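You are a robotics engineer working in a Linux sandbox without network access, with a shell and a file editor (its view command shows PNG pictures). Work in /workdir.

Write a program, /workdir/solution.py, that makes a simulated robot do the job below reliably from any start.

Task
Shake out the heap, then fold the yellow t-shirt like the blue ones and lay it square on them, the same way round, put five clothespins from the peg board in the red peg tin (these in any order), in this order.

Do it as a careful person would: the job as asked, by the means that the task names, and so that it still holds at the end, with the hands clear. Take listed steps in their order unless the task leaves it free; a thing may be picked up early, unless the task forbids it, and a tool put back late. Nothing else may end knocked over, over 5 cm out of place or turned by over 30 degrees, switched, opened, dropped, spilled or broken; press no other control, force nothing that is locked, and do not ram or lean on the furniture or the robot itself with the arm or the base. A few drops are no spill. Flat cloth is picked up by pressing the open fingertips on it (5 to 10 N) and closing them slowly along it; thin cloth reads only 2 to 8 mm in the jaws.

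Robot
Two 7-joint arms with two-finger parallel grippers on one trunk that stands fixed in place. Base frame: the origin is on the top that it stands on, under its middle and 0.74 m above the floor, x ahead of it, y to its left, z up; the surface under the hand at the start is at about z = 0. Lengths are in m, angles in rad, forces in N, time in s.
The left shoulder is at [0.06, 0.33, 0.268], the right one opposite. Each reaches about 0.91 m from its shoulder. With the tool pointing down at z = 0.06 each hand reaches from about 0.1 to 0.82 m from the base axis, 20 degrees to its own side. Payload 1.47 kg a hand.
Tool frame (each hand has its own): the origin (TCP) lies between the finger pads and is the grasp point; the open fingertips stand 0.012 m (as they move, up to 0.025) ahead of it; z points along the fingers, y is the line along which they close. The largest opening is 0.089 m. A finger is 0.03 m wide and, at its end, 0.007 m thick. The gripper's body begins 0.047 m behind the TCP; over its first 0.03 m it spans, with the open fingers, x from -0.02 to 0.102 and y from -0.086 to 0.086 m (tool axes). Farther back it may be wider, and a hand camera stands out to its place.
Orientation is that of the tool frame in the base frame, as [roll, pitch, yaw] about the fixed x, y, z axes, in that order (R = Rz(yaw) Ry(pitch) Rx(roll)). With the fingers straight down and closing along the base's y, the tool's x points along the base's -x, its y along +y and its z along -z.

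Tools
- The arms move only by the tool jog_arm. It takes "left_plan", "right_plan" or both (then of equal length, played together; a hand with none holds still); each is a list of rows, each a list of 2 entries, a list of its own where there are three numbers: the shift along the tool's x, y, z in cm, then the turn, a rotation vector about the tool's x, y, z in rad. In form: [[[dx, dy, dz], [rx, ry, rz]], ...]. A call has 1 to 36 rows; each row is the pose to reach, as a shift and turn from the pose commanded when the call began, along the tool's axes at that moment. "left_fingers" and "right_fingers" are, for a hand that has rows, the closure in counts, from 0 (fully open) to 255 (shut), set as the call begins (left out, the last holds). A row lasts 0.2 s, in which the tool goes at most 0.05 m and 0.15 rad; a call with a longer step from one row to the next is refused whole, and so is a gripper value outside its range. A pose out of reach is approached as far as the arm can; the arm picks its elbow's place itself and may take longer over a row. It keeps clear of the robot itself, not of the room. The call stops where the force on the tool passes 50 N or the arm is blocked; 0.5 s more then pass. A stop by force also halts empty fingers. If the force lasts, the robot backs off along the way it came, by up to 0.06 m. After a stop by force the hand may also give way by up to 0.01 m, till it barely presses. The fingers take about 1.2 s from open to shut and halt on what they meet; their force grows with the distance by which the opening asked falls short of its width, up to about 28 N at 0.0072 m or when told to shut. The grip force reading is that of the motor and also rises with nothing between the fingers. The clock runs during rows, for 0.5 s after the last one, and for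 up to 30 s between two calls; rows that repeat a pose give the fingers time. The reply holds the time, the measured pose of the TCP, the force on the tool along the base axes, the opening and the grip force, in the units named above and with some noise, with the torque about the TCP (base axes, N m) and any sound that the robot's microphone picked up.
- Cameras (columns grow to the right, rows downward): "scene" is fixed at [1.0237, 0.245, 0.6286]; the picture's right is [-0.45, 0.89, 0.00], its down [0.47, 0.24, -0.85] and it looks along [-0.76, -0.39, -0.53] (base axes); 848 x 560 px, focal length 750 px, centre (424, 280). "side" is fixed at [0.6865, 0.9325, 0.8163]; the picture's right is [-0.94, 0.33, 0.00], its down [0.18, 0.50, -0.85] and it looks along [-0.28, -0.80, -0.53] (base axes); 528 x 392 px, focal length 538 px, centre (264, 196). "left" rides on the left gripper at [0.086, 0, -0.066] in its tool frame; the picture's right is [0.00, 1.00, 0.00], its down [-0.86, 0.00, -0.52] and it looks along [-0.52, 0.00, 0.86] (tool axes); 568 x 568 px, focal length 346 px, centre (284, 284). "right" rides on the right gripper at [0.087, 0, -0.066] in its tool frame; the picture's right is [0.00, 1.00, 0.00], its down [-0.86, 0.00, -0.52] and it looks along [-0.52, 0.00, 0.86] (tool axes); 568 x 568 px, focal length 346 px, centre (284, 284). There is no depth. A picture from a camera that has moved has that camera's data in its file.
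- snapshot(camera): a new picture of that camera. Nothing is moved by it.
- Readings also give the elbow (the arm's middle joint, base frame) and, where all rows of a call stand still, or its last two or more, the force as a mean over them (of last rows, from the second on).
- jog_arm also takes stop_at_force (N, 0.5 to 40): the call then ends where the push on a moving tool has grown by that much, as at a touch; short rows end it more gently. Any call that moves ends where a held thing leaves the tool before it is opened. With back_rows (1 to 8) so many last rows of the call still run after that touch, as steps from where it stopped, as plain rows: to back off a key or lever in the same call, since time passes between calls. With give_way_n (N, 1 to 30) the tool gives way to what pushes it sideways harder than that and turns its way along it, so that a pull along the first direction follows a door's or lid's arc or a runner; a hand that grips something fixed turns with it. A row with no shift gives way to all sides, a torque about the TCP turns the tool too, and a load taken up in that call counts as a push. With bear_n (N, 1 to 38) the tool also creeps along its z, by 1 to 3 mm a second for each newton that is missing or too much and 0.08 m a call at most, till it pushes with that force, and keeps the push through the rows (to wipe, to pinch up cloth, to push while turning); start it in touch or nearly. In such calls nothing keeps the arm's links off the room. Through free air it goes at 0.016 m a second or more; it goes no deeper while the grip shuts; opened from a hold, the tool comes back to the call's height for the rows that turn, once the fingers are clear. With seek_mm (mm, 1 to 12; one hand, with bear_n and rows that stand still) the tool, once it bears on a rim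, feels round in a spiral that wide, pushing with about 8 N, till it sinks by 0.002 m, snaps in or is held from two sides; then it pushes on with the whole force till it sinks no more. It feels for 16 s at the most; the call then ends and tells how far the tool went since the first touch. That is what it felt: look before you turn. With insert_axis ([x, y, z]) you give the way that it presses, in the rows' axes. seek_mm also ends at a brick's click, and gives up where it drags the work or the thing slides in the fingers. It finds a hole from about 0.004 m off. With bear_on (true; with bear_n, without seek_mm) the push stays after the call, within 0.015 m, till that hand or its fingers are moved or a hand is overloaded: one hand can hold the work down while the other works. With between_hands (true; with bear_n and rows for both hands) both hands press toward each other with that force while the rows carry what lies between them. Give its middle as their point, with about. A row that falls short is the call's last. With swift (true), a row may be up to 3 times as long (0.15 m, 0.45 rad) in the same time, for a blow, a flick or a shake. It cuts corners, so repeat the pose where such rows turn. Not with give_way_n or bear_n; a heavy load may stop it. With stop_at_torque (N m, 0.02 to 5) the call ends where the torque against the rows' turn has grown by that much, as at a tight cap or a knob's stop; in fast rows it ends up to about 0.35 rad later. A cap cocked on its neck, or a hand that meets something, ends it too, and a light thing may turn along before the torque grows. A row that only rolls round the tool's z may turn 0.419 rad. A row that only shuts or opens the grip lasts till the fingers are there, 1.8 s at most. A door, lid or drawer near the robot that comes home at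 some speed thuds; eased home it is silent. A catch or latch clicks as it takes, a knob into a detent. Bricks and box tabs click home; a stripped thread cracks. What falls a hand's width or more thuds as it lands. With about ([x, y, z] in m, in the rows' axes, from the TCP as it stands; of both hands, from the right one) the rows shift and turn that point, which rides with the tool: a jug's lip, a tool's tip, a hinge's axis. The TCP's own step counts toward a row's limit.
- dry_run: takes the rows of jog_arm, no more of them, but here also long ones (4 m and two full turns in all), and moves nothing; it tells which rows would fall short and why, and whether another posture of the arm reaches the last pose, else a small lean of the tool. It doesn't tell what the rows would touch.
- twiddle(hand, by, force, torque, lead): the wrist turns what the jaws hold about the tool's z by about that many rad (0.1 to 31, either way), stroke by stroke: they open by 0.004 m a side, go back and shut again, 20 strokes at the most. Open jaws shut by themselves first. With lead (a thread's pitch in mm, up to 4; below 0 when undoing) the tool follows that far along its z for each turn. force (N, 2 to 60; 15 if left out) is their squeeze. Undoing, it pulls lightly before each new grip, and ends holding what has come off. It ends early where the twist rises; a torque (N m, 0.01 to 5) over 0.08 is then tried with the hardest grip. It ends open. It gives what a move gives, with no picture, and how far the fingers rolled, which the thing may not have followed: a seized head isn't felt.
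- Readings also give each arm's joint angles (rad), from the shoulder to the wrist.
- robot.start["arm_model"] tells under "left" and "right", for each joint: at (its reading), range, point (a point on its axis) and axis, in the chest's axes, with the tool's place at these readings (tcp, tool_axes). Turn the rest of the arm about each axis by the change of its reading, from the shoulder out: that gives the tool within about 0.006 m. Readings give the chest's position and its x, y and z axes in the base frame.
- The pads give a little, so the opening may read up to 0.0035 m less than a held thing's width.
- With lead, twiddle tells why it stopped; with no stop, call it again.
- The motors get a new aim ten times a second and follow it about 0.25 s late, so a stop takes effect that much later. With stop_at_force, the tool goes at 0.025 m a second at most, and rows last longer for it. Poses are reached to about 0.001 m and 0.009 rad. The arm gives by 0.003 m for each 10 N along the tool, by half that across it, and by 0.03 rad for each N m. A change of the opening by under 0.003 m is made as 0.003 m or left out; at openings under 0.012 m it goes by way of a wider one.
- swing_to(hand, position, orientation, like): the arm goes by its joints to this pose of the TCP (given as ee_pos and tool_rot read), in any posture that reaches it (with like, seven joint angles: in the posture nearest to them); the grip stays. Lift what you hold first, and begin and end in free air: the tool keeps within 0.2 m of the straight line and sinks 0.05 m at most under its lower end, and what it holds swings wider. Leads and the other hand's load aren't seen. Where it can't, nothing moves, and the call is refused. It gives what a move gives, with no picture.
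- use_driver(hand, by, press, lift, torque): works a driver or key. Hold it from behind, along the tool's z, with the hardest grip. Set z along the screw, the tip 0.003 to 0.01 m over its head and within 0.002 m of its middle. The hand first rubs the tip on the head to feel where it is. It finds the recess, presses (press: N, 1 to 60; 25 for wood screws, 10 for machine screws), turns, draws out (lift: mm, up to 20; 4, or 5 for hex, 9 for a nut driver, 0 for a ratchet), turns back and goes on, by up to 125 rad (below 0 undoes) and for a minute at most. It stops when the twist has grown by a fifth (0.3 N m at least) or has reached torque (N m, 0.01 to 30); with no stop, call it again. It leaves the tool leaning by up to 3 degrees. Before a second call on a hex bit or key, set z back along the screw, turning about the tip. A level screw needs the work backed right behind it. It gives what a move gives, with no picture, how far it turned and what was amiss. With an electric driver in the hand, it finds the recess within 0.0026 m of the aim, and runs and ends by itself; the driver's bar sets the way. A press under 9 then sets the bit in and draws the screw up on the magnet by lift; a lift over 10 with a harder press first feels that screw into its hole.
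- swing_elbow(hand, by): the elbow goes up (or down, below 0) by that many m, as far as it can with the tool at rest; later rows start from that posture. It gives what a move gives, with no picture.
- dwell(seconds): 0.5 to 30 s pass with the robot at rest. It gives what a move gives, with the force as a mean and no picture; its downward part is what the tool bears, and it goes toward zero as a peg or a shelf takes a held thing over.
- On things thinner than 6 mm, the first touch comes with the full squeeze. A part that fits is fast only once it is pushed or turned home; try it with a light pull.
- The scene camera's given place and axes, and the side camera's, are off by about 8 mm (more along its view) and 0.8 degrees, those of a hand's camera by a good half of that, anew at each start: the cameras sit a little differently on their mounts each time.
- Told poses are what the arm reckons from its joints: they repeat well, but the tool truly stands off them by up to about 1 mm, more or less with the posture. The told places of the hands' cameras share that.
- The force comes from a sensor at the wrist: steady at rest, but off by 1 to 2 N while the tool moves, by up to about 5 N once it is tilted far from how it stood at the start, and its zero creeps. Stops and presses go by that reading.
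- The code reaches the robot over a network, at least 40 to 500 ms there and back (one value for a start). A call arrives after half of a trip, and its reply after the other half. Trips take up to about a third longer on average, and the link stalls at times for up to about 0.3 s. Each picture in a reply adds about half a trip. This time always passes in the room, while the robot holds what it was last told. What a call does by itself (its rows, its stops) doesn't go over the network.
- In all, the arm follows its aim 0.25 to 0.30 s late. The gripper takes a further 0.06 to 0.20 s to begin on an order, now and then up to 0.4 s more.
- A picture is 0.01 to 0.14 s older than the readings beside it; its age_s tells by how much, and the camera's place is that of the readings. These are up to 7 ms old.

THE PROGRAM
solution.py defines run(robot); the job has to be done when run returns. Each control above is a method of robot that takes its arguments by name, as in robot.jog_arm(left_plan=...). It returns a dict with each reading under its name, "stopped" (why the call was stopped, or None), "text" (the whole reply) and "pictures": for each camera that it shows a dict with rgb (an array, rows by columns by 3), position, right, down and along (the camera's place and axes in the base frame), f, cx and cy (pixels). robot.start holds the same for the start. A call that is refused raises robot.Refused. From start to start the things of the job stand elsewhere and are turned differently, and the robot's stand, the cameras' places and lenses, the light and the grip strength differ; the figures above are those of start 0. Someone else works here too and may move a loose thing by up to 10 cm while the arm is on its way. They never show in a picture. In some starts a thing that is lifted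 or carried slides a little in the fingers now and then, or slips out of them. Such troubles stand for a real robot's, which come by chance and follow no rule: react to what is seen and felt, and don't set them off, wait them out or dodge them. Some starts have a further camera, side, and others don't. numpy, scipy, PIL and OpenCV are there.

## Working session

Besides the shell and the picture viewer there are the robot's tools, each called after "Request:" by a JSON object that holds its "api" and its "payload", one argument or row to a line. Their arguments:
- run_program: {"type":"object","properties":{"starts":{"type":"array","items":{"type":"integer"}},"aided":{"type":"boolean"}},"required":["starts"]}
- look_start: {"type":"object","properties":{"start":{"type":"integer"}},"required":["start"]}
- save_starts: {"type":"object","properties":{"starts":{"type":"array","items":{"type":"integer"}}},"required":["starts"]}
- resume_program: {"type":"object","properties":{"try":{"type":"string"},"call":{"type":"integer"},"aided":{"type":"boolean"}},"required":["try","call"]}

Start 0 reads:
time_s: 0.0
left_ee_pos: [0.5352, 0.0308, 0.2793]
left_tool_rot: [3.14, 0.001, 3.141]
left_wrist_force: [0.0, 0.0, 0.0]
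left_moment: [0.0, 0.0, 0.0]
left_opening: 0.0887
left_grasp_force: 0.0
left_joint angles: [0.19, 0.318, 0.45, 1.522, -0.143, 1.335, -2.487]
left_elbow: [0.1892, 0.282, 0.5321]
right_ee_pos: [0.3745, -0.2709, 0.3231]
right_tool_rot: [3.142, 0.0, -3.14]
right_wrist_force: [0.0, 0.0, 0.0]
right_moment: [0.0, 0.0, 0.0]
right_opening: 0.0887
right_grasp_force: 0.0
right_joint angles: [1.257, -0.815, -0.712, 2.234, -0.496, 1.581, -2.428]
right_elbow: [0.0349, -0.517, 0.4978]
chest position: [0.0, 0.0001, 0.268]
chest axes: [[1.0, -0.0002, 0.0], [0.0002, 1.0, 0.0], [0.0, 0.0, 1.0]]
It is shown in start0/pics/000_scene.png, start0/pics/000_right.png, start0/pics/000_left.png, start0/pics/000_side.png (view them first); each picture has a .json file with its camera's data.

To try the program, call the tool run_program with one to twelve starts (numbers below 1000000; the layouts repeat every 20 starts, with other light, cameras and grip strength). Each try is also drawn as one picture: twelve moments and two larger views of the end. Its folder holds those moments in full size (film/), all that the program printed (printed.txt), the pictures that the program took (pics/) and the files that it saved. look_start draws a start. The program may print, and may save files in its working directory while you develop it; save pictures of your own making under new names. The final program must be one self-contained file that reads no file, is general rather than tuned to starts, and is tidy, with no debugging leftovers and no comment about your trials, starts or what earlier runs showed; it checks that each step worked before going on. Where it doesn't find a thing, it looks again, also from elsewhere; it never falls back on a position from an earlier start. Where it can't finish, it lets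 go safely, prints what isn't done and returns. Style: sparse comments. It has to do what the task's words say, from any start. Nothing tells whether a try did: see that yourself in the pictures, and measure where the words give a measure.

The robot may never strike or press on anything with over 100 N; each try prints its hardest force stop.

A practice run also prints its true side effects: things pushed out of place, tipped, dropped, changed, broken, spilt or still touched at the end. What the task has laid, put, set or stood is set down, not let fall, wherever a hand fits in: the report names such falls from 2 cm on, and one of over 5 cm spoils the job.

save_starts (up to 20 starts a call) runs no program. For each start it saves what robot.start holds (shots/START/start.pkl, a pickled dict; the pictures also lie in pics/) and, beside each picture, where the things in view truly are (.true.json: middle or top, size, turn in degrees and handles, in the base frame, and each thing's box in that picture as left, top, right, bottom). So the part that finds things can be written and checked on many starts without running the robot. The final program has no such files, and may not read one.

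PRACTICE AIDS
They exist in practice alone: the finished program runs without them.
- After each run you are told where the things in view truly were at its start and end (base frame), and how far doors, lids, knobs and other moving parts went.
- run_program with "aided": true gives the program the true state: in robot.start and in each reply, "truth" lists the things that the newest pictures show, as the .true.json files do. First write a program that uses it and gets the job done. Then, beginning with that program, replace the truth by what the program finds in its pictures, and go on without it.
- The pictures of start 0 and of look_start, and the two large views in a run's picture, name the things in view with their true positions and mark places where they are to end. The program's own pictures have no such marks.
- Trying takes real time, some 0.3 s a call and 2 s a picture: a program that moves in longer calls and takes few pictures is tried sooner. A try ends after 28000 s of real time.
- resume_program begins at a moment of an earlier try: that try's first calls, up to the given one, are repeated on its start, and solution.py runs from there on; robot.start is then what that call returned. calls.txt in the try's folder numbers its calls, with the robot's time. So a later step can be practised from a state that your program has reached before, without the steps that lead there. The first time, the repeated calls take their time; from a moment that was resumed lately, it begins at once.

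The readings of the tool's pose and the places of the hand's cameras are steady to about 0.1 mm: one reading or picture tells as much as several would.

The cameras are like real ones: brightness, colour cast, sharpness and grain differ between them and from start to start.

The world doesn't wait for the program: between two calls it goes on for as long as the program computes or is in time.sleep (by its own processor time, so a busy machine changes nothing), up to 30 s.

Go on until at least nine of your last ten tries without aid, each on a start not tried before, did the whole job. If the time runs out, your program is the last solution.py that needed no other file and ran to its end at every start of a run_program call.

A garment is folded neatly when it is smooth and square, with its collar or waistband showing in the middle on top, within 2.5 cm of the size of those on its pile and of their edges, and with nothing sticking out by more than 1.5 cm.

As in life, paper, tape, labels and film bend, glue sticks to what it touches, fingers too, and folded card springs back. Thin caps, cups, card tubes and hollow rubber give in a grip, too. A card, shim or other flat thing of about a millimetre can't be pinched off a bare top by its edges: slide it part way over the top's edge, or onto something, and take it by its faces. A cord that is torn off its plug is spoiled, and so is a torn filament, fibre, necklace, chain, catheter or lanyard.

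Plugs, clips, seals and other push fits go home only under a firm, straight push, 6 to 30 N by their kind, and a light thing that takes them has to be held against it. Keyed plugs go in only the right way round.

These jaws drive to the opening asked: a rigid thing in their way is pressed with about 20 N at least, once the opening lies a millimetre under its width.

```bash
cd /workdir; ls -laR . | head -50; cat start0/pics/*.json; nproc; free -g; python3 -c "import numpy, scipy, cv2, PIL; print(numpy.__version__, scipy.__version__, cv2.__version__, PIL.__version__)"; python3 --version
```

```text
.:
total 16
drwxr-xr-x  4 agent agent 4096 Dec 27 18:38 .
drwxr-xr-x 22 root  root  4096 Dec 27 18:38 ..
drwxr-xr-x  2 agent agent 4096 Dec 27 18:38 pics
drwxr-xr-x  3 agent agent 4096 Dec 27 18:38 start0

./pics:
total 8
drwxr-xr-x 2 agent agent 4096 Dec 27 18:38 .
drwxr-xr-x 4 agent agent 4096 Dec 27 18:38 ..

./start0:
total 12
drwxr-xr-x 3 agent agent 4096 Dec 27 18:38 .
drwxr-xr-x 4 agent agent 4096 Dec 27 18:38 ..
drwxr-xr-x 2 agent agent 4096 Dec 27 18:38 pics

./start0/pics:
total 1860
drwxr-xr-x 2 agent agent   4096 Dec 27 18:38 .
drwxr-xr-x 3 agent agent   4096 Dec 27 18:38 ..
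-rw-r--r-- 1 agent agent    193 Jan  1  1970 000_left.json
-rw-r--r-- 1 agent agent 437447 Jan  1  1970 000_left.png
-rw-r--r-- 1 agent agent    197 Jan  1  1970 000_right.json
-rw-r--r-- 1 agent agent 450815 Jan  1  1970 000_right.png
-rw-r--r-- 1 agent agent    197 Jan  1  1970 000_scene.json
-rw-r--r-- 1 agent agent 674085 Jan  1  1970 000_scene.png
-rw-r--r-- 1 agent agent    198 Jan  1  1970 000_side.json
-rw-r--r-- 1 agent agent 309569 Jan  1  1970 000_side.png
{"position": [0.4483, 0.0308, 0.3456], "right": [0.0006, 1.0, 0.0029], "down": [0.8554, -0.0021, 0.518], "along": [0.518, 0.0022, -0.8554], "f": 345.5, "cx": 284.0, "cy": 284.0, "age_s": 0.025}{"position": [0.2868, -0.2709, 0.3889], "right": [-0.0005, 1.0, 0.0013], "down": [0.8563, -0.0002, 0.5166], "along": [0.5166, 0.0014, -0.8563], "f": 345.5, "cx": 284.0, "cy": 284.0, "age_s": 0.044}{"position": [1.0237, 0.245, 0.6286], "right": [-0.4547, 0.8907, 0.0], "down": [0.4699, 0.2399, -0.8495], "along": [-0.7566, -0.3862, -0.5276], "f": 750.0, "cx": 424.0, "cy": 280.0, "age_s": 0.014}{"position": [0.6865, 0.9325, 0.8163], "right": [-0.9428, 0.3335, 0.0], "down": [0.1774, 0.5016, -0.8467], "along": [-0.2824, -0.7982, -0.5321], "f": 538.5, "cx": 264.0, "cy": 196.0, "age_s": 0.032}2
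               total        used        free      shared  buff/cache   available
Mem:               3           0           3           0           0           3
Swap:              0           0           0
2.3.5 1.16.1 4.12.0 12.3.0
Python 3.13.15
```

View /workdir/start0/pics/000_scene.png

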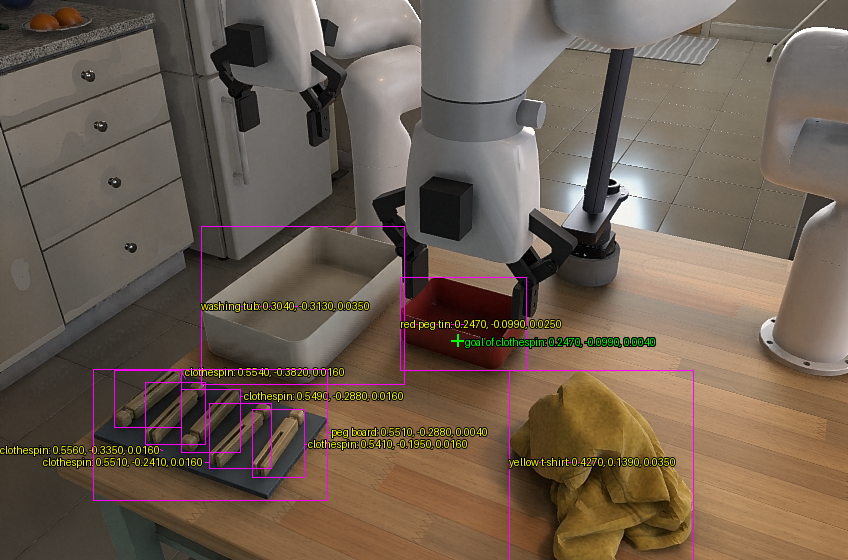

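View /workdir/start0/pics/000_right.png

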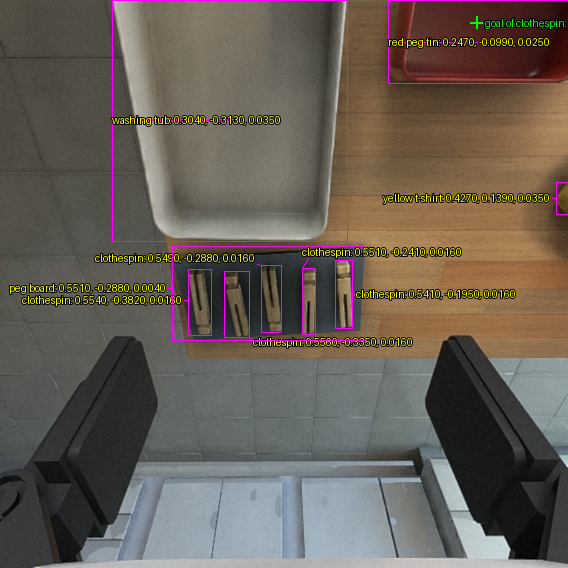

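View /workdir/start0/pics/000_left.png

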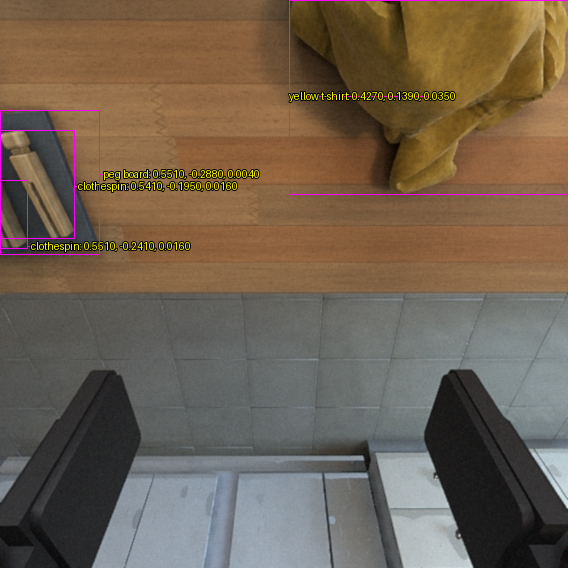

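View /workdir/start0/pics/000_side.png

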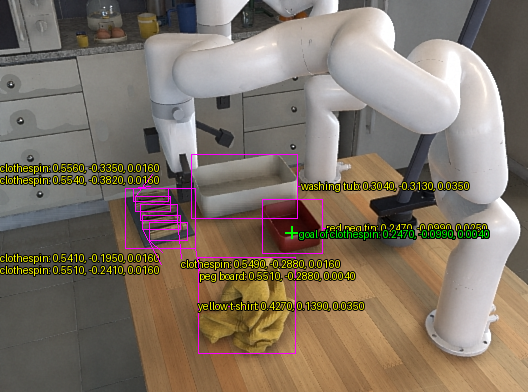

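Request:
{"api": "save_starts", "payload": {
  "starts": [0,1,2,3,4,5,6,7,8,9,10,11,12,13,14,15,16,17,18,19]
}}

```text
shots/0: start.pkl, pics/000_scene.true.json, pics/000_right.true.json, pics/000_left.true.json, pics/000_side.true.json
shots/1: start.pkl, pics/000_scene.true.json, pics/000_right.true.json, pics/000_left.true.json, pics/000_side.true.json
shots/2: start.pkl, pics/000_scene.true.json, pics/000_right.true.json, pics/000_left.true.json, pics/000_side.true.json
shots/3: start.pkl, pics/000_scene.true.json, pics/000_right.true.json, pics/000_left.true.json, pics/000_side.true.json
shots/4: start.pkl, pics/000_scene.true.json, pics/000_right.true.json, pics/000_left.true.json, pics/000_side.true.json
shots/5: start.pkl, pics/000_scene.true.json, pics/000_right.true.json, pics/000_left.true.json, pics/000_side.true.json
shots/6: start.pkl, pics/000_scene.true.json, pics/000_right.true.json, pics/000_left.true.json, pics/000_side.true.json
shots/7: start.pkl, pics/000_scene.true.json, pics/000_right.true.json, pics/000_left.true.json, pics/000_side.true.json
shots/8: start.pkl, pics/000_scene.true.json, pics/000_right.true.json, pics/000_left.true.json, pics/000_side.true.json
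shots/9: start.pkl, pics/000_scene.true.json, pics/000_right.true.json, pics/000_left.true.json, pics/000_side.true.json
shots/10: start.pkl, pics/000_scene.true.json, pics/000_right.true.json, pics/000_left.true.json, pics/000_side.true.json
shots/11: start.pkl, pics/000_scene.true.json, pics/000_right.true.json, pics/000_left.true.json, pics/000_side.true.json
shots/12: start.pkl, pics/000_scene.true.json, pics/000_right.true.json, pics/000_left.true.json, pics/000_side.true.json
shots/13: start.pkl, pics/000_scene.true.json, pics/000_right.true.json, pics/000_left.true.json, pics/000_side.true.json
shots/14: start.pkl, pics/000_scene.true.json, pics/000_right.true.json, pics/000_left.true.json, pics/000_side.true.json
shots/15: start.pkl, pics/000_scene.true.json, pics/000_right.true.json, pics/000_left.true.json, pics/000_side.true.json
shots/16: start.pkl, pics/000_scene.true.json, pics/000_right.true.json, pics/000_left.true.json, pics/000_side.true.json
shots/17: start.pkl, pics/000_scene.true.json, pics/000_right.true.json, pics/000_left.true.json, pics/000_side.true.json
shots/18: start.pkl, pics/000_scene.true.json, pics/000_right.true.json, pics/000_left.true.json, pics/000_side.true.json
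shots/19: start.pkl, pics/000_scene.true.json, pics/000_right.true.json, pics/000_left.true.json, pics/000_side.true.json
```

```bash
cd /workdir; ls shots/0 shots/0/pics; cat shots/0/pics/000_scene.true.json; echo; python3 -c "
import pickle
s=pickle.load(open('shots/0/start.pkl','rb'))
for k,v in s.items():
    if k=='pictures':
        for c,p in v.items(): print(c,{a:(b if a!='rgb' else b.shape) for a,b in p.items()})
    else: print(k,':',v)
"
```

```text
shots/0:
pics
start.pkl

shots/0/pics:
000_left.json
000_left.png
000_left.true.json
000_right.json
000_right.png
000_right.true.json
000_scene.json
000_scene.png
000_scene.true.json
000_side.json
000_side.png
000_side.true.json
{"time_s": 0.0, "things": [{"name": "yellow t-shirt", "centre": [0.427, 0.139, 0.035], "corners": [[0.546, 0.146, 0.012], [0.445, 0.246, 0.002], [0.334, 0.141, 0.007], [0.418, 0.036, 0.007]], "top_z": 0.116, "own_corners": [[0.383, 0.147, 0.001], [0.433, 0.167, 0.002], [0.543, 0.149, 0.001], [0.387, 0.082, 0.001]], "lies_open": 0.18, "neck": [0.457, 0.14, 0.057], "box": [509, 370, 693, 560]}, {"name": "clothespin", "centre": [0.554, -0.382, 0.016], "size": [0.096, 0.016, 0.016], "yaw": 0.0, "tilt": 0, "foot_top_z": [0.008, 0.024], "box": [114, 370, 181, 427]}, {"name": "peg tin", "top": [0.247, -0.099, 0.004], "size": [0.144, 0.104], "yaw": 90.0}, {"name": "clothespin", "centre": [0.556, -0.335, 0.016], "size": [0.096, 0.016, 0.016], "yaw": -174.0, "tilt": 0, "foot_top_z": [0.008, 0.024], "box": [145, 382, 205, 444]}, {"name": "clothespin", "centre": [0.541, -0.195, 0.016], "size": [0.096, 0.016, 0.016], "yaw": -172.0, "tilt": 0, "foot_top_z": [0.008, 0.024], "box": [252, 409, 304, 477]}, {"name": "clothespin", "centre": [0.549, -0.288, 0.016], "size": [0.096, 0.016, 0.016], "yaw": 5.0, "tilt":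 0, "foot_top_z": [0.008, 0.024], "box": [181, 389, 240, 452]}, {"name": "clothespin", "centre": [0.551, -0.241, 0.016], "size": [0.096, 0.016, 0.016], "yaw": -179.0, "tilt": 0, "foot_top_z": [0.008, 0.024], "box": [209, 403, 271, 468]}, {"name": "washing tub", "centre": [0.304, -0.313, 0.035], "size": [0.27, 0.17, 0.07], "yaw": -1.0, "tilt": 0, "foot_top_z": [0.0, 0.07], "box": [201, 226, 404, 384]}, {"name": "peg board", "centre": [0.551, -0.288, 0.004], "size": [0.13, 0.24, 0.008], "yaw": -176.0, "tilt": 0, "foot_top_z": [0.0, 0.008], "box": [93, 369, 327, 500]}, {"name": "red peg tin", "centre": [0.247, -0.099, 0.025], "size": [0.15, 0.11, 0.05], "yaw": 90.0, "tilt": 0, "foot_top_z": [0.0, 0.05], "box": [400, 277, 526, 370]}]}
stopped : None
text : time_s: 0.0
left_ee_pos: [0.5352, 0.0308, 0.2793]
left_tool_rot: [3.14, 0.001, 3.141]
left_wrist_force: [0.0, 0.0, 0.0]
left_moment: [0.0, 0.0, 0.0]
left_opening: 0.0887
left_grasp_force: 0.0
left_joint angles: [0.19, 0.318, 0.45, 1.522, -0.143, 1.335, -2.487]
left_elbow: [0.1892, 0.282, 0.5321]
right_ee_pos: [0.3745, -0.2709, 0.3231]
right_tool_rot: [3.142, 0.0, -3.14]
right_wrist_force: [0.0, 0.0, 0.0]
right_moment: [0.0, 0.0, 0.0]
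right_opening: 0.0887
right_grasp_force: 0.0
right_joint angles: [1.257, -0.815, -0.712, 2.234, -0.496, 1.581, -2.428]
right_elbow: [0.0349, -0.517, 0.4978]
chest position: [0.0, 0.0001, 0.268]
chest axes: [[1.0, -0.0002, 0.0], [0.0002, 1.0, 0.0], [0.0, 0.0, 1.0]]
time_s : 0.0
left_ee_pos : [0.5352, 0.0308, 0.2793]
left_tool_rot : [3.14, 0.001, 3.141]
left_wrist_force : [0.0, 0.0, 0.0]
left_moment : [0.0, 0.0, 0.0]
left_opening : 0.0887
left_grasp_force : 0.0
left_joint angles : [0.19, 0.318, 0.45, 1.522, -0.143, 1.335, -2.487]
left_elbow : [0.1892, 0.282, 0.5321]
right_ee_pos : [0.3745, -0.2709, 0.3231]
right_tool_rot : [3.142, 0.0, -3.14]
right_wrist_force : [0.0, 0.0, 0.0]
right_moment : [0.0, 0.0, 0.0]
right_opening : 0.0887
right_grasp_force : 0.0
right_joint angles : [1.257, -0.815, -0.712, 2.234, -0.496, 1.581, -2.428]
right_elbow : [0.0349, -0.517, 0.4978]
chest position : [0.0, 0.0001, 0.268]
chest axes : [[1.0, -0.0002, 0.0], [0.0002, 1.0, 0.0], [0.0, 0.0, 1.0]]
scene {'position': array([1.0237, 0.245 , 0.6286]), 'right': array([-0.4547,  0.8907,  0.    ]), 'down': array([ 0.4699,  0.2399, -0.8495]), 'along': array([-0.7566, -0.3862, -0.5276]), 'f': 750.0, 'cx': 424.0, 'cy': 280.0, 'age_s': 0.014, 'rgb': (560, 848, 3)}
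right {'position': array([ 0.2868, -0.2709,  0.3889]), 'right': array([-5.0e-04,  1.0e+00,  1.3e-03]), 'down': array([ 8.563e-01, -2.000e-04,  5.166e-01]), 'along': array([ 0.5166,  0.0014, -0.8563]), 'f': 345.5, 'cx': 284.0, 'cy': 284.0, 'age_s': 0.044, 'rgb': (568, 568, 3)}
left {'position': array([0.4483, 0.0308, 0.3456]), 'right': array([6.0e-04, 1.0e+00, 2.9e-03]), 'down': array([ 0.8554, -0.0021,  0.518 ]), 'along': array([ 0.518 ,  0.0022, -0.8554]), 'f': 345.5, 'cx': 284.0, 'cy': 284.0, 'age_s': 0.025, 'rgb': (568, 568, 3)}
side {'position': array([0.6865, 0.9325, 0.8163]), 'right': array([-0.9428,  0.3335,  0.    ]), 'down': array([ 0.1774,  0.5016, -0.8467]), 'along': array([-0.2824, -0.7982, -0.5321]), 'f': 538.5, 'cx': 264.0, 'cy': 196.0, 'age_s': 0.032, 'rgb': (392, 528, 3)}
arm_model : {'left': {'at': [0.19042, 0.31678, 0.45064, 1.5221, -0.14259, 1.3343, -2.4864], 'range': [[-3.05433, 3.05433], [-2.02458, 2.05949], [-3.05433, 3.05433], [-0.05236, 3.15905], [-3.05433, 3.05433], [-1.65806, 3.10669], [-3.05433, 3.05433]], 'point': [[0.06, 0.33, 0.0], [0.06, 0.33, 0.0], [0.1496, 0.3127, 0.2785], [0.1894, 0.2818, 0.2637], [0.4744, 0.0768, 0.2582], [0.4744, 0.0768, 0.2582], [0.5349, 0.0306, 0.1612]], 'axis': [[0.0, 0.0, -1.0], [0.1893, 0.9819, 0.0], [-0.3059, 0.059, -0.9502], [0.5768, 0.8056, -0.1357], [-0.7714, 0.5917, 0.2339], [0.6091, 0.7931, 0.0024], [-0.0017, -0.0017, 1.0]], 'slides': [False, False, False, False, False, False, False], 'tcp': [0.5352, 0.0309, 0.0114], 'tool_axes': [[-1.0, -0.0004, -0.0017], [-0.0004, 1.0, 0.0017], [0.0017, 0.0017, -1.0]]}, 'right': {'at': [1.25629, -0.81472, -0.71175, 2.23455, -0.49498, 1.58179, -2.42723], 'range': [[-3.05433, 3.05433], [-2.02458, 2.05949], [-3.05433, 3.05433], [-0.05236, 3.15905], [-3.05433, 3.05433], [-1.65806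, 3.10669], [-3.05433, 3.05433]], 'point': [[0.06, -0.33, 0.0], [0.06, -0.33, 0.0], [-0.0059, -0.5327, 0.2011], [0.0351, -0.5174, 0.23], [0.3171, -0.3209, 0.302], [0.3171, -0.3209, 0.302], [0.3745, -0.271, 0.2051]], 'axis': [[0.0, 0.0, 1.0], [-0.9509, 0.3094, 0.0], [-0.2251, -0.6918, 0.6861], [-0.5814, 0.6604, 0.4752], [0.7545, 0.6562, 0.0113], [-0.6562, 0.7546, 0.0002], [0.0001, 0.0003, -1.0]], 'slides': [False, False, False, False, False, False, False], 'tcp': [0.3745, -0.271, 0.0553], 'tool_axes': [[-1.0, -0.0014, -0.0001], [-0.0014, 1.0, 0.0003], [0.0001, 0.0003, -1.0]]}}
```

```bash
cd /workdir; mkdir -p tmp; python3 -c "
import pickle, numpy as np, cv2
for cam,sz,n in (('scene',(424,280),4),('side',(396,294),4)):
  ims=[]
  for i in range(20):
    s=pickle.load(open(f'shots/{i}/start.pkl','rb'))
    im=cv2.resize(s['pictures'][cam]['rgb'],sz,interpolation=cv2.INTER_AREA) if cam in s['pictures'] else np.zeros((sz[1],sz[0],3),np.uint8)
    im=im.copy();cv2.putText(im,str(i),(5,25),0,0.9,(0,255,0),2)
    ims.append(im)
  g=np.vstack([np.hstack(ims[r*n:r*n+n]) for r in range(5)])
  cv2.imwrite(f'tmp/all_{cam}.png',g[...,::-1])
"
```

```text
(no output)
```

View /workdir/tmp/all_scene.png

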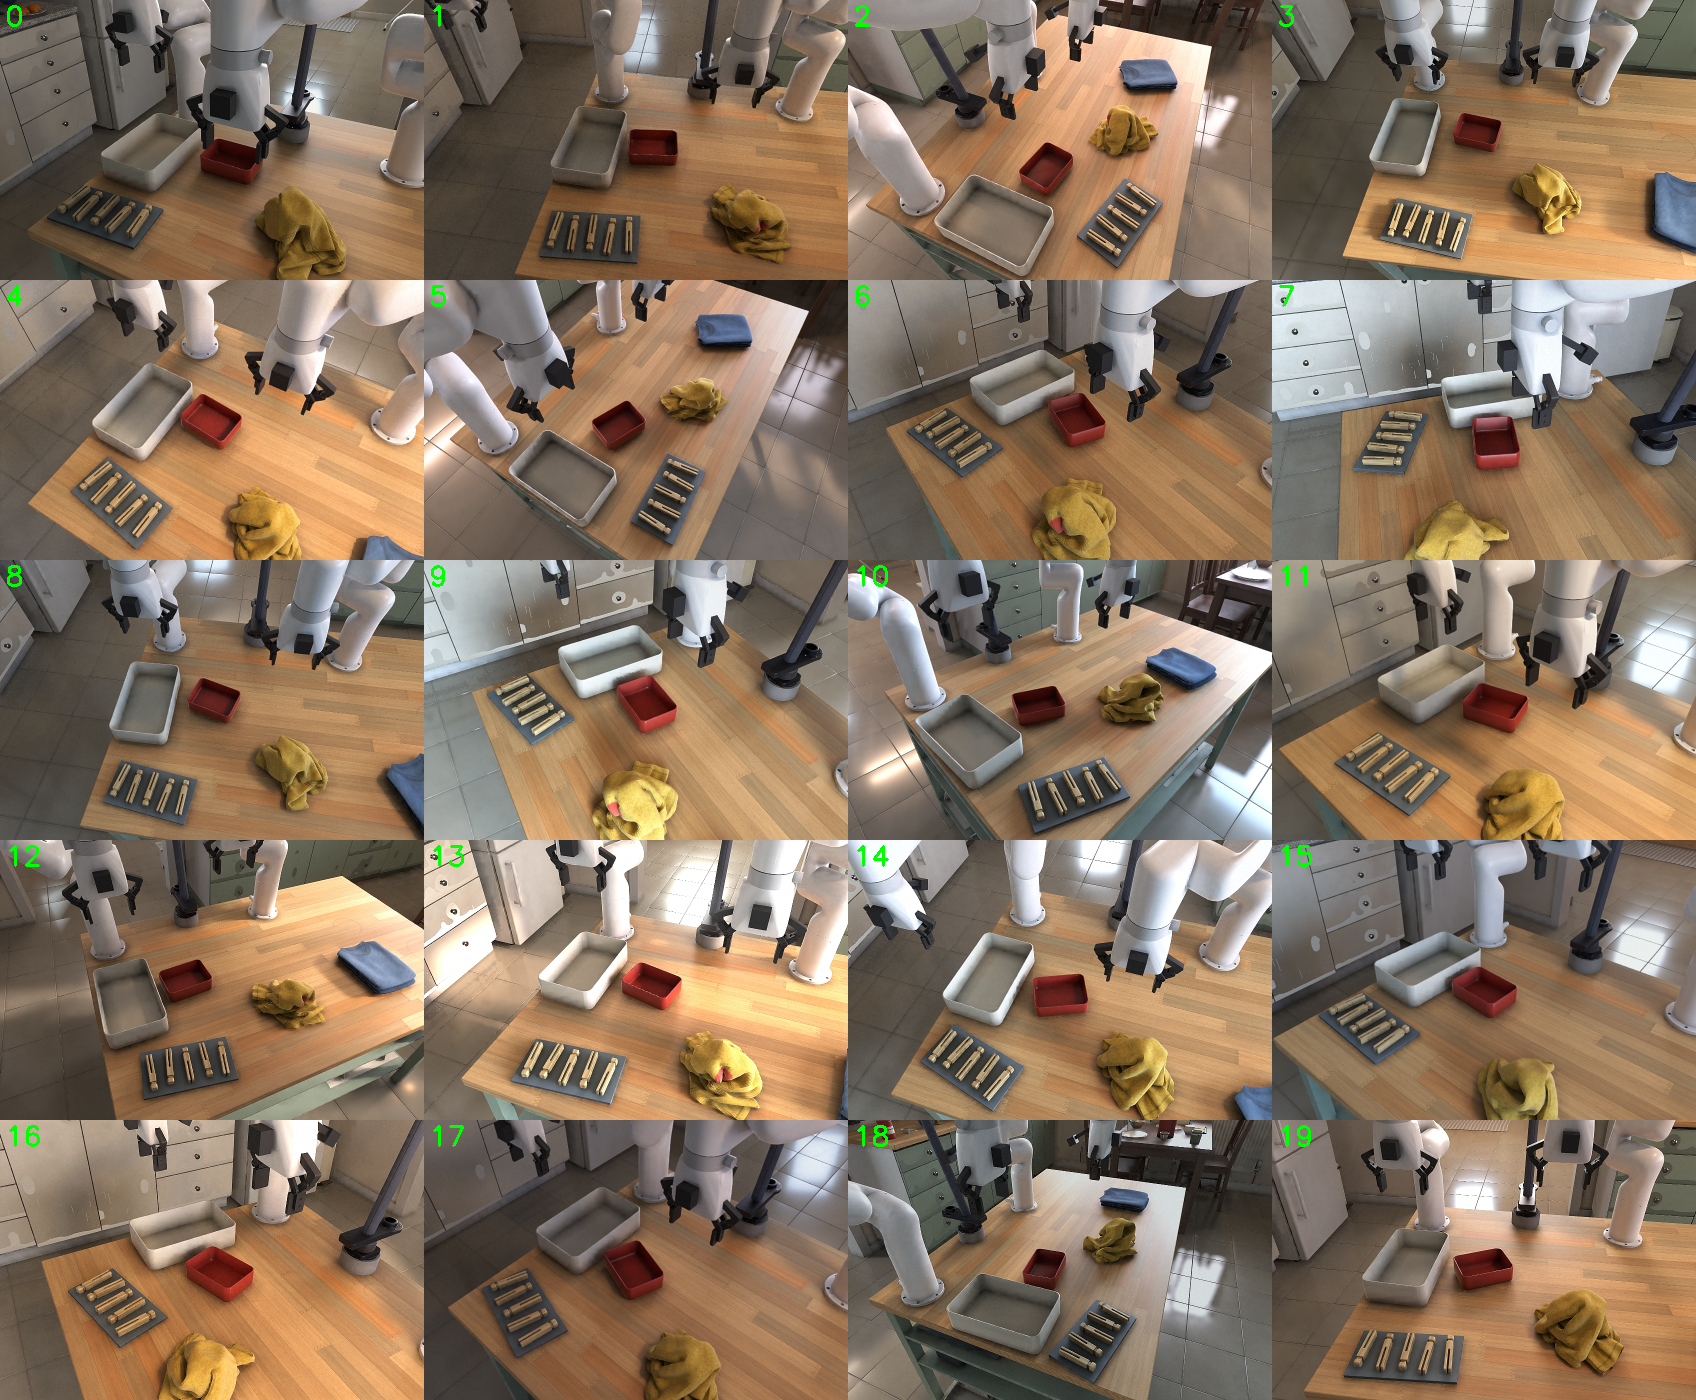

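View /workdir/tmp/all_side.png

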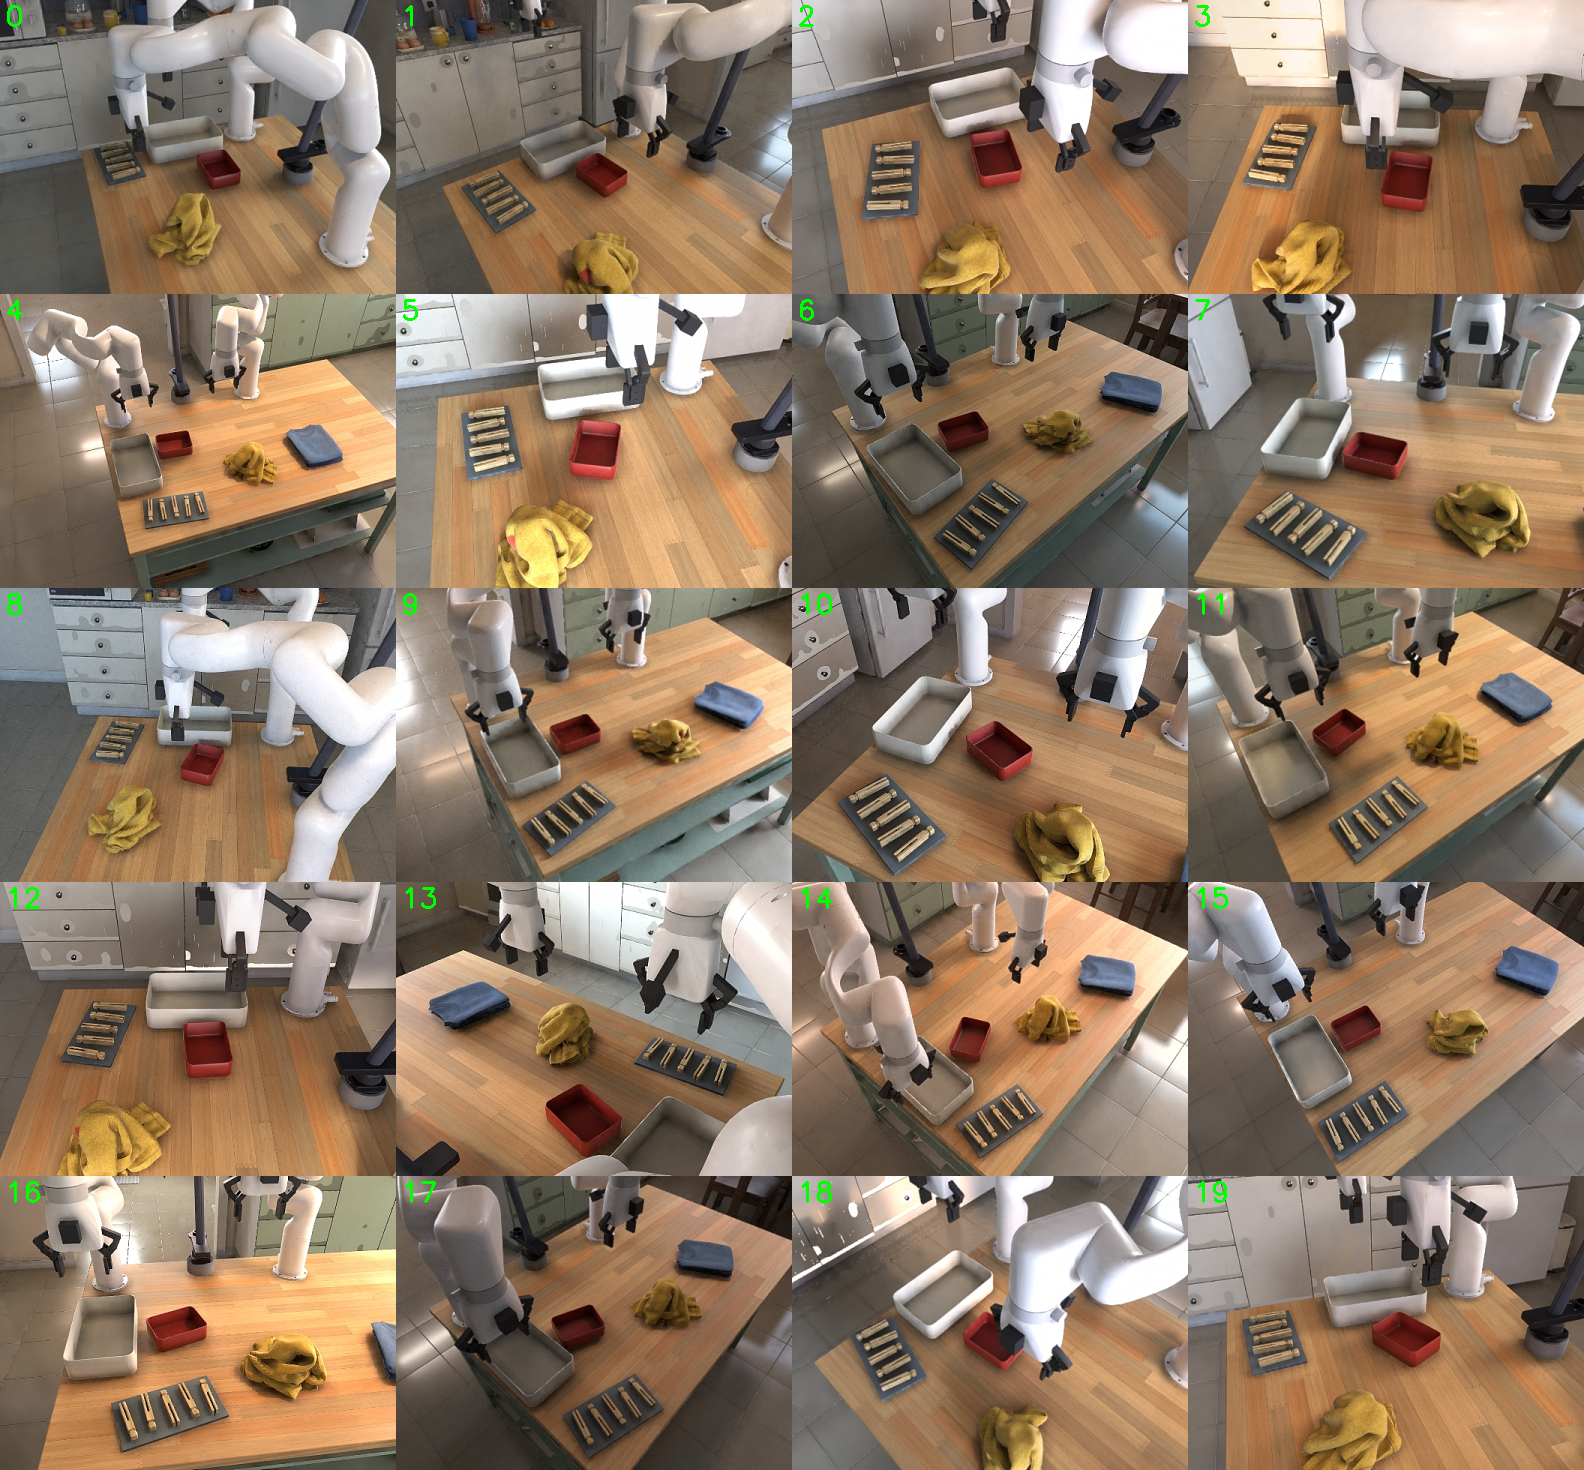

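```bash
cd /workdir; python3 -c "
import json,glob,pickle
for i in range(20):
    s=pickle.load(open(f'shots/{i}/start.pkl','rb'))
    print('==',i,s['left_ee_pos'],s['right_ee_pos'],s['chest position'],s['arm_model']['left']['point'][0], s['pictures']['scene']['position'], list(s['pictures']))
    seen=set()
    for f in glob.glob(f'shots/{i}/pics/*.true.json'):
        for t in json.load(open(f))['things']:
            t.pop('box',None)
            k=json.dumps(t)
            if k not in seen:
                seen.add(k)
    for k in sorted(seen):
        t=json.loads(k)
        if t['name'] in('clothespin','peg tin'): continue
        if 'yellow' in t['name']: print('  ',t['name'],t['centre'],t['top_z'],t['lies_open'])
        else: print('  ',k)
"
```

```text
== 0 [0.5352, 0.0308, 0.2793] [0.3745, -0.2709, 0.3231] [0.0, 0.0001, 0.268] [0.06, 0.33, 0.0] [1.0237 0.245  0.6286] ['scene', 'right', 'left', 'side']
   {"name": "peg board", "centre": [0.551, -0.288, 0.004], "size": [0.13, 0.24, 0.008], "yaw": -176.0, "tilt": 0, "foot_top_z": [0.0, 0.008]}
   {"name": "red peg tin", "centre": [0.247, -0.099, 0.025], "size": [0.15, 0.11, 0.05], "yaw": 90.0, "tilt": 0, "foot_top_z": [0.0, 0.05]}
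   {"name": "washing tub", "centre": [0.304, -0.313, 0.035], "size": [0.27, 0.17, 0.07], "yaw": -1.0, "tilt": 0, "foot_top_z": [0.0, 0.07]}
   yellow t-shirt [0.427, 0.139, 0.035] 0.116 0.18
== 1 [0.3881, 0.0521, 0.2812] [0.2778, -0.6658, 0.3617] [-0.0002, -0.0001, 0.2679] [0.06, 0.33, 0.0] [ 1.0667 -0.0685  0.8068] ['scene', 'right', 'left', 'side']
   {"name": "red peg tin", "centre": [0.337, -0.141, 0.025], "size": [0.15, 0.11, 0.05], "yaw": 96.0, "tilt": 0, "foot_top_z": [0.0, 0.05]}
   yellow t-shirt [0.549, 0.137, 0.032] 0.111 0.21
== 2 [0.3685, 0.1308, 0.3128] [0.3482, -0.1789, 0.3637] [-0.0001, -0.0001, 0.268] [0.06, 0.33, 0.0] [ 0.6194 -0.5783  0.7624] ['scene', 'right', 'left', 'side']
   {"name": "peg board", "centre": [0.618, -0.163, 0.004], "size": [0.13, 0.24, 0.008], "yaw": -17.0, "tilt": 0, "foot_top_z": [0.0, 0.008]}
   {"name": "red peg tin", "centre": [0.361, -0.105, 0.025], "size": [0.15, 0.11, 0.05], "yaw": 80.0, "tilt": 0, "foot_top_z": [0.0, 0.05]}
   {"name": "washing tub", "centre": [0.316, -0.322, 0.035], "size": [0.27, 0.17, 0.07], "yaw": -2.0, "tilt": 0, "foot_top_z": [0.0, 0.07]}
   yellow t-shirt [0.531, 0.143, 0.032] 0.111 0.2
== 3 [0.3776, 0.1038, 0.3507] [0.3958, -0.2405, 0.3372] [0.0, 0.0, 0.2679] [0.06, 0.33, 0.0] [ 0.9492 -0.0065  0.8647] ['scene', 'right', 'left', 'side']
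   {"name": "peg board", "centre": [0.664, -0.202, 0.004], "size": [0.13, 0.24, 0.008], "yaw": -6.0, "tilt": 0, "foot_top_z": [0.0, 0.008]}
   {"name": "red peg tin", "centre": [0.321, -0.098, 0.025], "size": [0.15, 0.11, 0.05], "yaw": 81.0, "tilt": 0, "foot_top_z": [0.0, 0.05]}
   {"name": "washing tub", "centre": [0.369, -0.331, 0.035], "size": [0.27, 0.17, 0.07], "yaw": -1.0, "tilt": 0, "foot_top_z": [0.0, 0.07]}
   yellow t-shirt [0.527, 0.139, 0.035] 0.116 0.18
== 4 [0.3859, 0.0662, 0.3361] [0.3753, -0.2701, 0.3246] [0.0, -0.0001, 0.268] [0.06, 0.33, 0.0] [0.8304 0.1678 0.8951] ['scene', 'right', 'left', 'side']
   {"name": "peg board", "centre": [0.641, -0.215, 0.004], "size": [0.13, 0.24, 0.008], "yaw": 172.0, "tilt": 0, "foot_top_z": [0.0, 0.008]}
   {"name": "red peg tin", "centre": [0.326, -0.129, 0.025], "size": [0.15, 0.11, 0.05], "yaw": 84.0, "tilt": 0, "foot_top_z": [0.0, 0.05]}
   {"name": "washing tub", "centre": [0.392, -0.312, 0.035], "size": [0.27, 0.17, 0.07], "yaw": -1.0, "tilt": 0, "foot_top_z": [0.0, 0.07]}
   yellow t-shirt [0.531, 0.143, 0.032] 0.111 0.2
== 5 [0.3821, 0.085, 0.3692] [0.3648, -0.2832, 0.3719] [0.0, 0.0001, 0.2683] [0.06, 0.33, 0.0] [ 0.7004 -0.5091  0.8496] ['scene', 'right', 'left', 'side']
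   {"name": "red peg tin", "centre": [0.381, -0.093, 0.025], "size": [0.15, 0.11, 0.05], "yaw": 68.0, "tilt": 0, "foot_top_z": [0.0, 0.05]}
   {"name": "washing tub", "centre": [0.345, -0.329, 0.035], "size": [0.27, 0.17, 0.07], "yaw": -1.0, "tilt": 0, "foot_top_z": [0.0, 0.07]}
   yellow t-shirt [0.549, 0.137, 0.032] 0.111 0.21
== 6 [0.4483, 0.1151, 0.2843] [0.3976, -0.317, 0.2757] [-0.0001, 0.0, 0.2679] [0.06, 0.33, 0.0] [0.8459 0.495  0.7076] ['scene', 'right', 'left', 'side']
   {"name": "peg board", "centre": [0.64, -0.261, 0.004], "size": [0.13, 0.24, 0.008], "yaw": 12.0, "tilt": 0, "foot_top_z": [0.0, 0.008]}
   {"name": "red peg tin", "centre": [0.349, -0.115, 0.025], "size": [0.15, 0.11, 0.05], "yaw": 77.0, "tilt": 0, "foot_top_z": [0.0, 0.05]}
   {"name": "washing tub", "centre": [0.385, -0.32, 0.035], "size": [0.27, 0.17, 0.07], "yaw": 2.0, "tilt": 0, "foot_top_z": [0.0, 0.07]}
   yellow t-shirt [0.549, 0.137, 0.032] 0.111 0.21
== 7 [0.382, 0.0836, 0.2844] [0.3749, -0.2715, 0.3423] [0.0, 0.0, 0.2681] [0.06, 0.33, 0.0] [0.5994 0.5815 0.6622] ['scene', 'right', 'left', 'side']
   {"name": "peg board", "centre": [0.631, -0.237, 0.004], "size": [0.13, 0.24, 0.008], "yaw": 156.0, "tilt": 0, "foot_top_z": [0.0, 0.008]}
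   {"name": "red peg tin", "centre": [0.381, -0.126, 0.025], "size": [0.15, 0.11, 0.05], "yaw": 79.0, "tilt": 0, "foot_top_z": [0.0, 0.05]}
   {"name": "washing tub", "centre": [0.336, -0.317, 0.035], "size": [0.27, 0.17, 0.07], "yaw": -2.0, "tilt": 0, "foot_top_z": [0.0, 0.07]}
   yellow t-shirt [0.553, 0.14, 0.035] 0.116 0.18
== 8 [0.3819, 0.0873, 0.3202] [0.3718, -0.2749, 0.3655] [0.0001, -0.0, 0.2681] [0.06, 0.33, 0.0] [ 0.913  -0.0214  0.9008] ['scene', 'right', 'left', 'side']
   {"name": "red peg tin", "centre": [0.33, -0.115, 0.025], "size": [0.15, 0.11, 0.05], "yaw": 73.0, "tilt": 0, "foot_top_z": [0.0, 0.05]}
   {"name": "washing tub", "centre": [0.371, -0.329, 0.035], "size": [0.27, 0.17, 0.07], "yaw": 2.0, "tilt": 0, "foot_top_z": [0.0, 0.07]}
   yellow t-shirt [0.527, 0.139, 0.035] 0.116 0.18
== 9 [0.3874, 0.0554, 0.3298] [0.491, -0.3705, 0.2797] [-0.0002, 0.0002, 0.2678] [0.06, 0.33, 0.0] [0.7547 0.5034 0.7617] ['scene', 'right', 'left', 'side']
   {"name": "peg board", "centre": [0.645, -0.276, 0.004], "size": [0.13, 0.24, 0.008], "yaw": -167.0, "tilt": 0, "foot_top_z": [0.0, 0.008]}
   {"name": "red peg tin", "centre": [0.374, -0.113, 0.025], "size": [0.15, 0.11, 0.05], "yaw": 89.0, "tilt": 0, "foot_top_z": [0.0, 0.05]}
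   {"name": "washing tub", "centre": [0.378, -0.314, 0.035], "size": [0.27, 0.17, 0.07], "yaw": -1.0, "tilt": 0, "foot_top_z": [0.0, 0.07]}
   yellow t-shirt [0.549, 0.137, 0.032] 0.111 0.21
== 10 [0.442, 0.1367, 0.273] [0.3705, -0.2776, 0.3512] [-0.0001, 0.0, 0.268] [0.06, 0.33, 0.0] [ 0.9438 -0.5496  0.6361] ['scene', 'right', 'left', 'side']
   {"name": "folded blue t-shirt", "centre": [0.54, 0.45, 0.031], "size": [0.189, 0.229, 0.021], "yaw": 85.0, "tilt": 0, "foot_top_z": [0.021, 0.042]}
   {"name": "folded blue t-shirt", "centre": [0.542, 0.463, 0.01], "size": [0.189, 0.229, 0.021], "yaw": 82.0, "tilt": 0, "foot_top_z": [-0.002, 0.022]}
   {"name": "peg board", "centre": [0.649, -0.224, 0.004], "size": [0.13, 0.24, 0.008], "yaw": 159.0, "tilt": 0, "foot_top_z": [0.0, 0.008]}
   {"name": "red peg tin", "centre": [0.363, -0.094, 0.025], "size": [0.15, 0.11, 0.05], "yaw": 66.0, "tilt": 0, "foot_top_z": [0.0, 0.05]}
   {"name": "washing tub", "centre": [0.346, -0.326, 0.035], "size": [0.27, 0.17, 0.07], "yaw": 4.0, "tilt": 0, "foot_top_z": [0.0, 0.07]}
   yellow t-shirt [0.553, 0.14, 0.035] 0.116 0.18
== 11 [0.4458, 0.1238, 0.2692] [0.4015, -0.2309, 0.2643] [-0.0001, -0.0, 0.2679] [0.06, 0.33, 0.0] [0.9355 0.4026 0.6632] ['scene', 'right', 'left', 'side']
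   {"name": "peg board", "centre": [0.629, -0.158, 0.004], "size": [0.13, 0.24, 0.008], "yaw": -174.0, "tilt": 0, "foot_top_z": [0.0, 0.008]}
   {"name": "red peg tin", "centre": [0.321, -0.113, 0.025], "size": [0.15, 0.11, 0.05], "yaw": 105.0, "tilt": 0, "foot_top_z": [0.0, 0.05]}
   {"name": "washing tub", "centre": [0.355, -0.315, 0.035], "size": [0.27, 0.17, 0.07], "yaw": 0.0, "tilt": 0, "foot_top_z": [0.0, 0.07]}
   yellow t-shirt [0.531, 0.143, 0.032] 0.111 0.2
== 12 [0.3177, 0.0411, 0.3719] [0.3548, -0.297, 0.3312] [-0.0001, 0.0001, 0.2681] [0.06, 0.33, 0.0] [ 1.0077 -0.3099  0.7259] ['scene', 'right', 'left', 'side']
   {"name": "peg board", "centre": [0.626, -0.219, 0.004], "size": [0.13, 0.24, 0.008], "yaw": -10.0, "tilt": 0, "foot_top_z": [0.0, 0.008]}
   {"name": "red peg tin", "centre": [0.348, -0.125, 0.025], "size": [0.15, 0.11, 0.05], "yaw": 94.0, "tilt": 0, "foot_top_z": [0.0, 0.05]}
   {"name": "washing tub", "centre": [0.368, -0.312, 0.035], "size": [0.27, 0.17, 0.07], "yaw": -1.0, "tilt": 0, "foot_top_z": [0.0, 0.07]}
   yellow t-shirt [0.549, 0.137, 0.032] 0.111 0.21
== 13 [0.439, 0.1465, 0.2854] [0.3778, -0.2667, 0.3405] [0.0002, 0.0, 0.268] [0.06, 0.33, 0.0] [1.0848 0.1341 0.7043] ['scene', 'right', 'left', 'side']
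   {"name": "folded blue t-shirt", "centre": [0.486, 0.487, 0.031], "size": [0.189, 0.229, 0.021], "yaw": 81.0, "tilt": 0, "foot_top_z": [0.021, 0.042]}
   {"name": "folded blue t-shirt", "centre": [0.489, 0.5, 0.01], "size": [0.189, 0.229, 0.021], "yaw": 78.0, "tilt": 0, "foot_top_z": [-0.002, 0.022]}
   {"name": "peg board", "centre": [0.658, -0.191, 0.004], "size": [0.13, 0.24, 0.008], "yaw": 7.0, "tilt": 0, "foot_top_z": [0.0, 0.008]}
   {"name": "red peg tin", "centre": [0.327, -0.104, 0.025], "size": [0.15, 0.11, 0.05], "yaw": 78.0, "tilt": 0, "foot_top_z": [0.0, 0.05]}
   {"name": "washing tub", "centre": [0.329, -0.314, 0.035], "size": [0.27, 0.17, 0.07], "yaw": -1.0, "tilt": 0, "foot_top_z": [0.0, 0.07]}
   yellow t-shirt [0.549, 0.137, 0.032] 0.111 0.21
== 14 [0.4557, 0.0772, 0.2717] [0.4911, -0.4307, 0.2718] [0.0, -0.0001, 0.268] [0.06, 0.33, 0.0] [0.9205 0.0699 0.8373] ['scene', 'right', 'left', 'side']
   {"name": "peg board", "centre": [0.64, -0.261, 0.004], "size": [0.13, 0.24, 0.008], "yaw": -14.0, "tilt": 0, "foot_top_z": [0.0, 0.008]}
   {"name": "red peg tin", "centre": [0.378, -0.106, 0.025], "size": [0.15, 0.11, 0.05], "yaw": 114.0, "tilt": 0, "foot_top_z": [0.0, 0.05]}
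   {"name": "washing tub", "centre": [0.382, -0.317, 0.035], "size": [0.27, 0.17, 0.07], "yaw": -2.0, "tilt": 0, "foot_top_z": [0.0, 0.07]}
   yellow t-shirt [0.531, 0.143, 0.032] 0.111 0.2
== 15 [0.317, 0.0455, 0.3747] [0.3514, -0.3006, 0.3238] [0.0, 0.0001, 0.2681] [0.06, 0.33, 0.0] [0.9775 0.3758 0.6278] ['scene', 'right', 'left', 'side']
   {"name": "peg board", "centre": [0.599, -0.281, 0.004], "size": [0.13, 0.24, 0.008], "yaw": 177.0, "tilt": 0, "foot_top_z": [0.0, 0.008]}
   {"name": "red peg tin", "centre": [0.332, -0.13, 0.025], "size": [0.15, 0.11, 0.05], "yaw": 85.0, "tilt": 0, "foot_top_z": [0.0, 0.05]}
   {"name": "washing tub", "centre": [0.346, -0.319, 0.035], "size": [0.27, 0.17, 0.07], "yaw": -4.0, "tilt": 0, "foot_top_z": [0.0, 0.07]}
   yellow t-shirt [0.553, 0.14, 0.035] 0.116 0.18
== 16 [0.3825, 0.0835, 0.3539] [0.4569, -0.312, 0.28] [0.0002, 0.0002, 0.2681] [0.06, 0.33, 0.0] [0.7561 0.5386 0.6557] ['scene', 'right', 'left', 'side']
   {"name": "peg board", "centre": [0.638, -0.154, 0.004], "size": [0.13, 0.24, 0.008], "yaw": 15.0, "tilt": 0, "foot_top_z": [0.0, 0.008]}
   {"name": "red peg tin", "centre": [0.373, -0.117, 0.025], "size": [0.15, 0.11, 0.05], "yaw": 109.0, "tilt": 0, "foot_top_z": [0.0, 0.05]}
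   {"name": "washing tub", "centre": [0.384, -0.315, 0.035], "size": [0.27, 0.17, 0.07], "yaw": 0.0, "tilt": 0, "foot_top_z": [0.0, 0.07]}
   yellow t-shirt [0.553, 0.14, 0.035] 0.116 0.18
== 17 [0.3897, 0.0379, 0.289] [0.4482, -0.4045, 0.2726] [-0.0, -0.0002, 0.2682] [0.06, 0.33, 0.0] [0.8819 0.3206 0.7742] ['scene', 'right', 'left', 'side']
   {"name": "peg board", "centre": [0.647, -0.267, 0.004], "size": [0.13, 0.24, 0.008], "yaw": 165.0, "tilt": 0, "foot_top_z": [0.0, 0.008]}
   {"name": "red peg tin", "centre": [0.381, -0.132, 0.025], "size": [0.15, 0.11, 0.05], "yaw": 69.0, "tilt": 0, "foot_top_z": [0.0, 0.05]}
   {"name": "washing tub", "centre": [0.349, -0.328, 0.035], "size": [0.27, 0.17, 0.07], "yaw": 0.0, "tilt": 0, "foot_top_z": [0.0, 0.07]}
   yellow t-shirt [0.531, 0.143, 0.032] 0.111 0.2
== 18 [0.4871, 0.0918, 0.3103] [0.3523, -0.3002, 0.3544] [-0.0, 0.0, 0.2681] [0.06, 0.33, 0.0] [ 0.7174 -0.773   0.6156] ['scene', 'right', 'left', 'side']
   {"name": "peg board", "centre": [0.612, -0.287, 0.004], "size": [0.13, 0.24, 0.008], "yaw": -13.0, "tilt": 0, "foot_top_z": [0.0, 0.008]}
   {"name": "red peg tin", "centre": [0.376, -0.098, 0.025], "size": [0.15, 0.11, 0.05], "yaw": 97.0, "tilt": 0, "foot_top_z": [0.0, 0.05]}
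   {"name": "washing tub", "centre": [0.363, -0.323, 0.035], "size": [0.27, 0.17, 0.07], "yaw": 2.0, "tilt": 0, "foot_top_z": [0.0, 0.07]}
   yellow t-shirt [0.553, 0.14, 0.035] 0.116 0.18
== 19 [0.3841, 0.0757, 0.325] [0.4183, -0.2853, 0.3027] [0.0001, -0.0, 0.268] [0.06, 0.33, 0.0] [ 1.1532e+00 -7.0000e-04  6.3720e-01] ['scene', 'right', 'left', 'side']
   {"name": "peg board", "centre": [0.654, -0.236, 0.004], "size": [0.13, 0.24, 0.008], "yaw": -176.0, "tilt": 0, "foot_top_z": [0.0, 0.008]}
   {"name": "red peg tin", "centre": [0.334, -0.109, 0.025], "size": [0.15, 0.11, 0.05], "yaw": 117.0, "tilt": 0, "foot_top_z": [0.0, 0.05]}
   {"name": "washing tub", "centre": [0.356, -0.317, 0.035], "size": [0.27, 0.17, 0.07], "yaw": -2.0, "tilt": 0, "foot_top_z": [0.0, 0.07]}
   yellow t-shirt [0.531, 0.143, 0.032] 0.111 0.2
```

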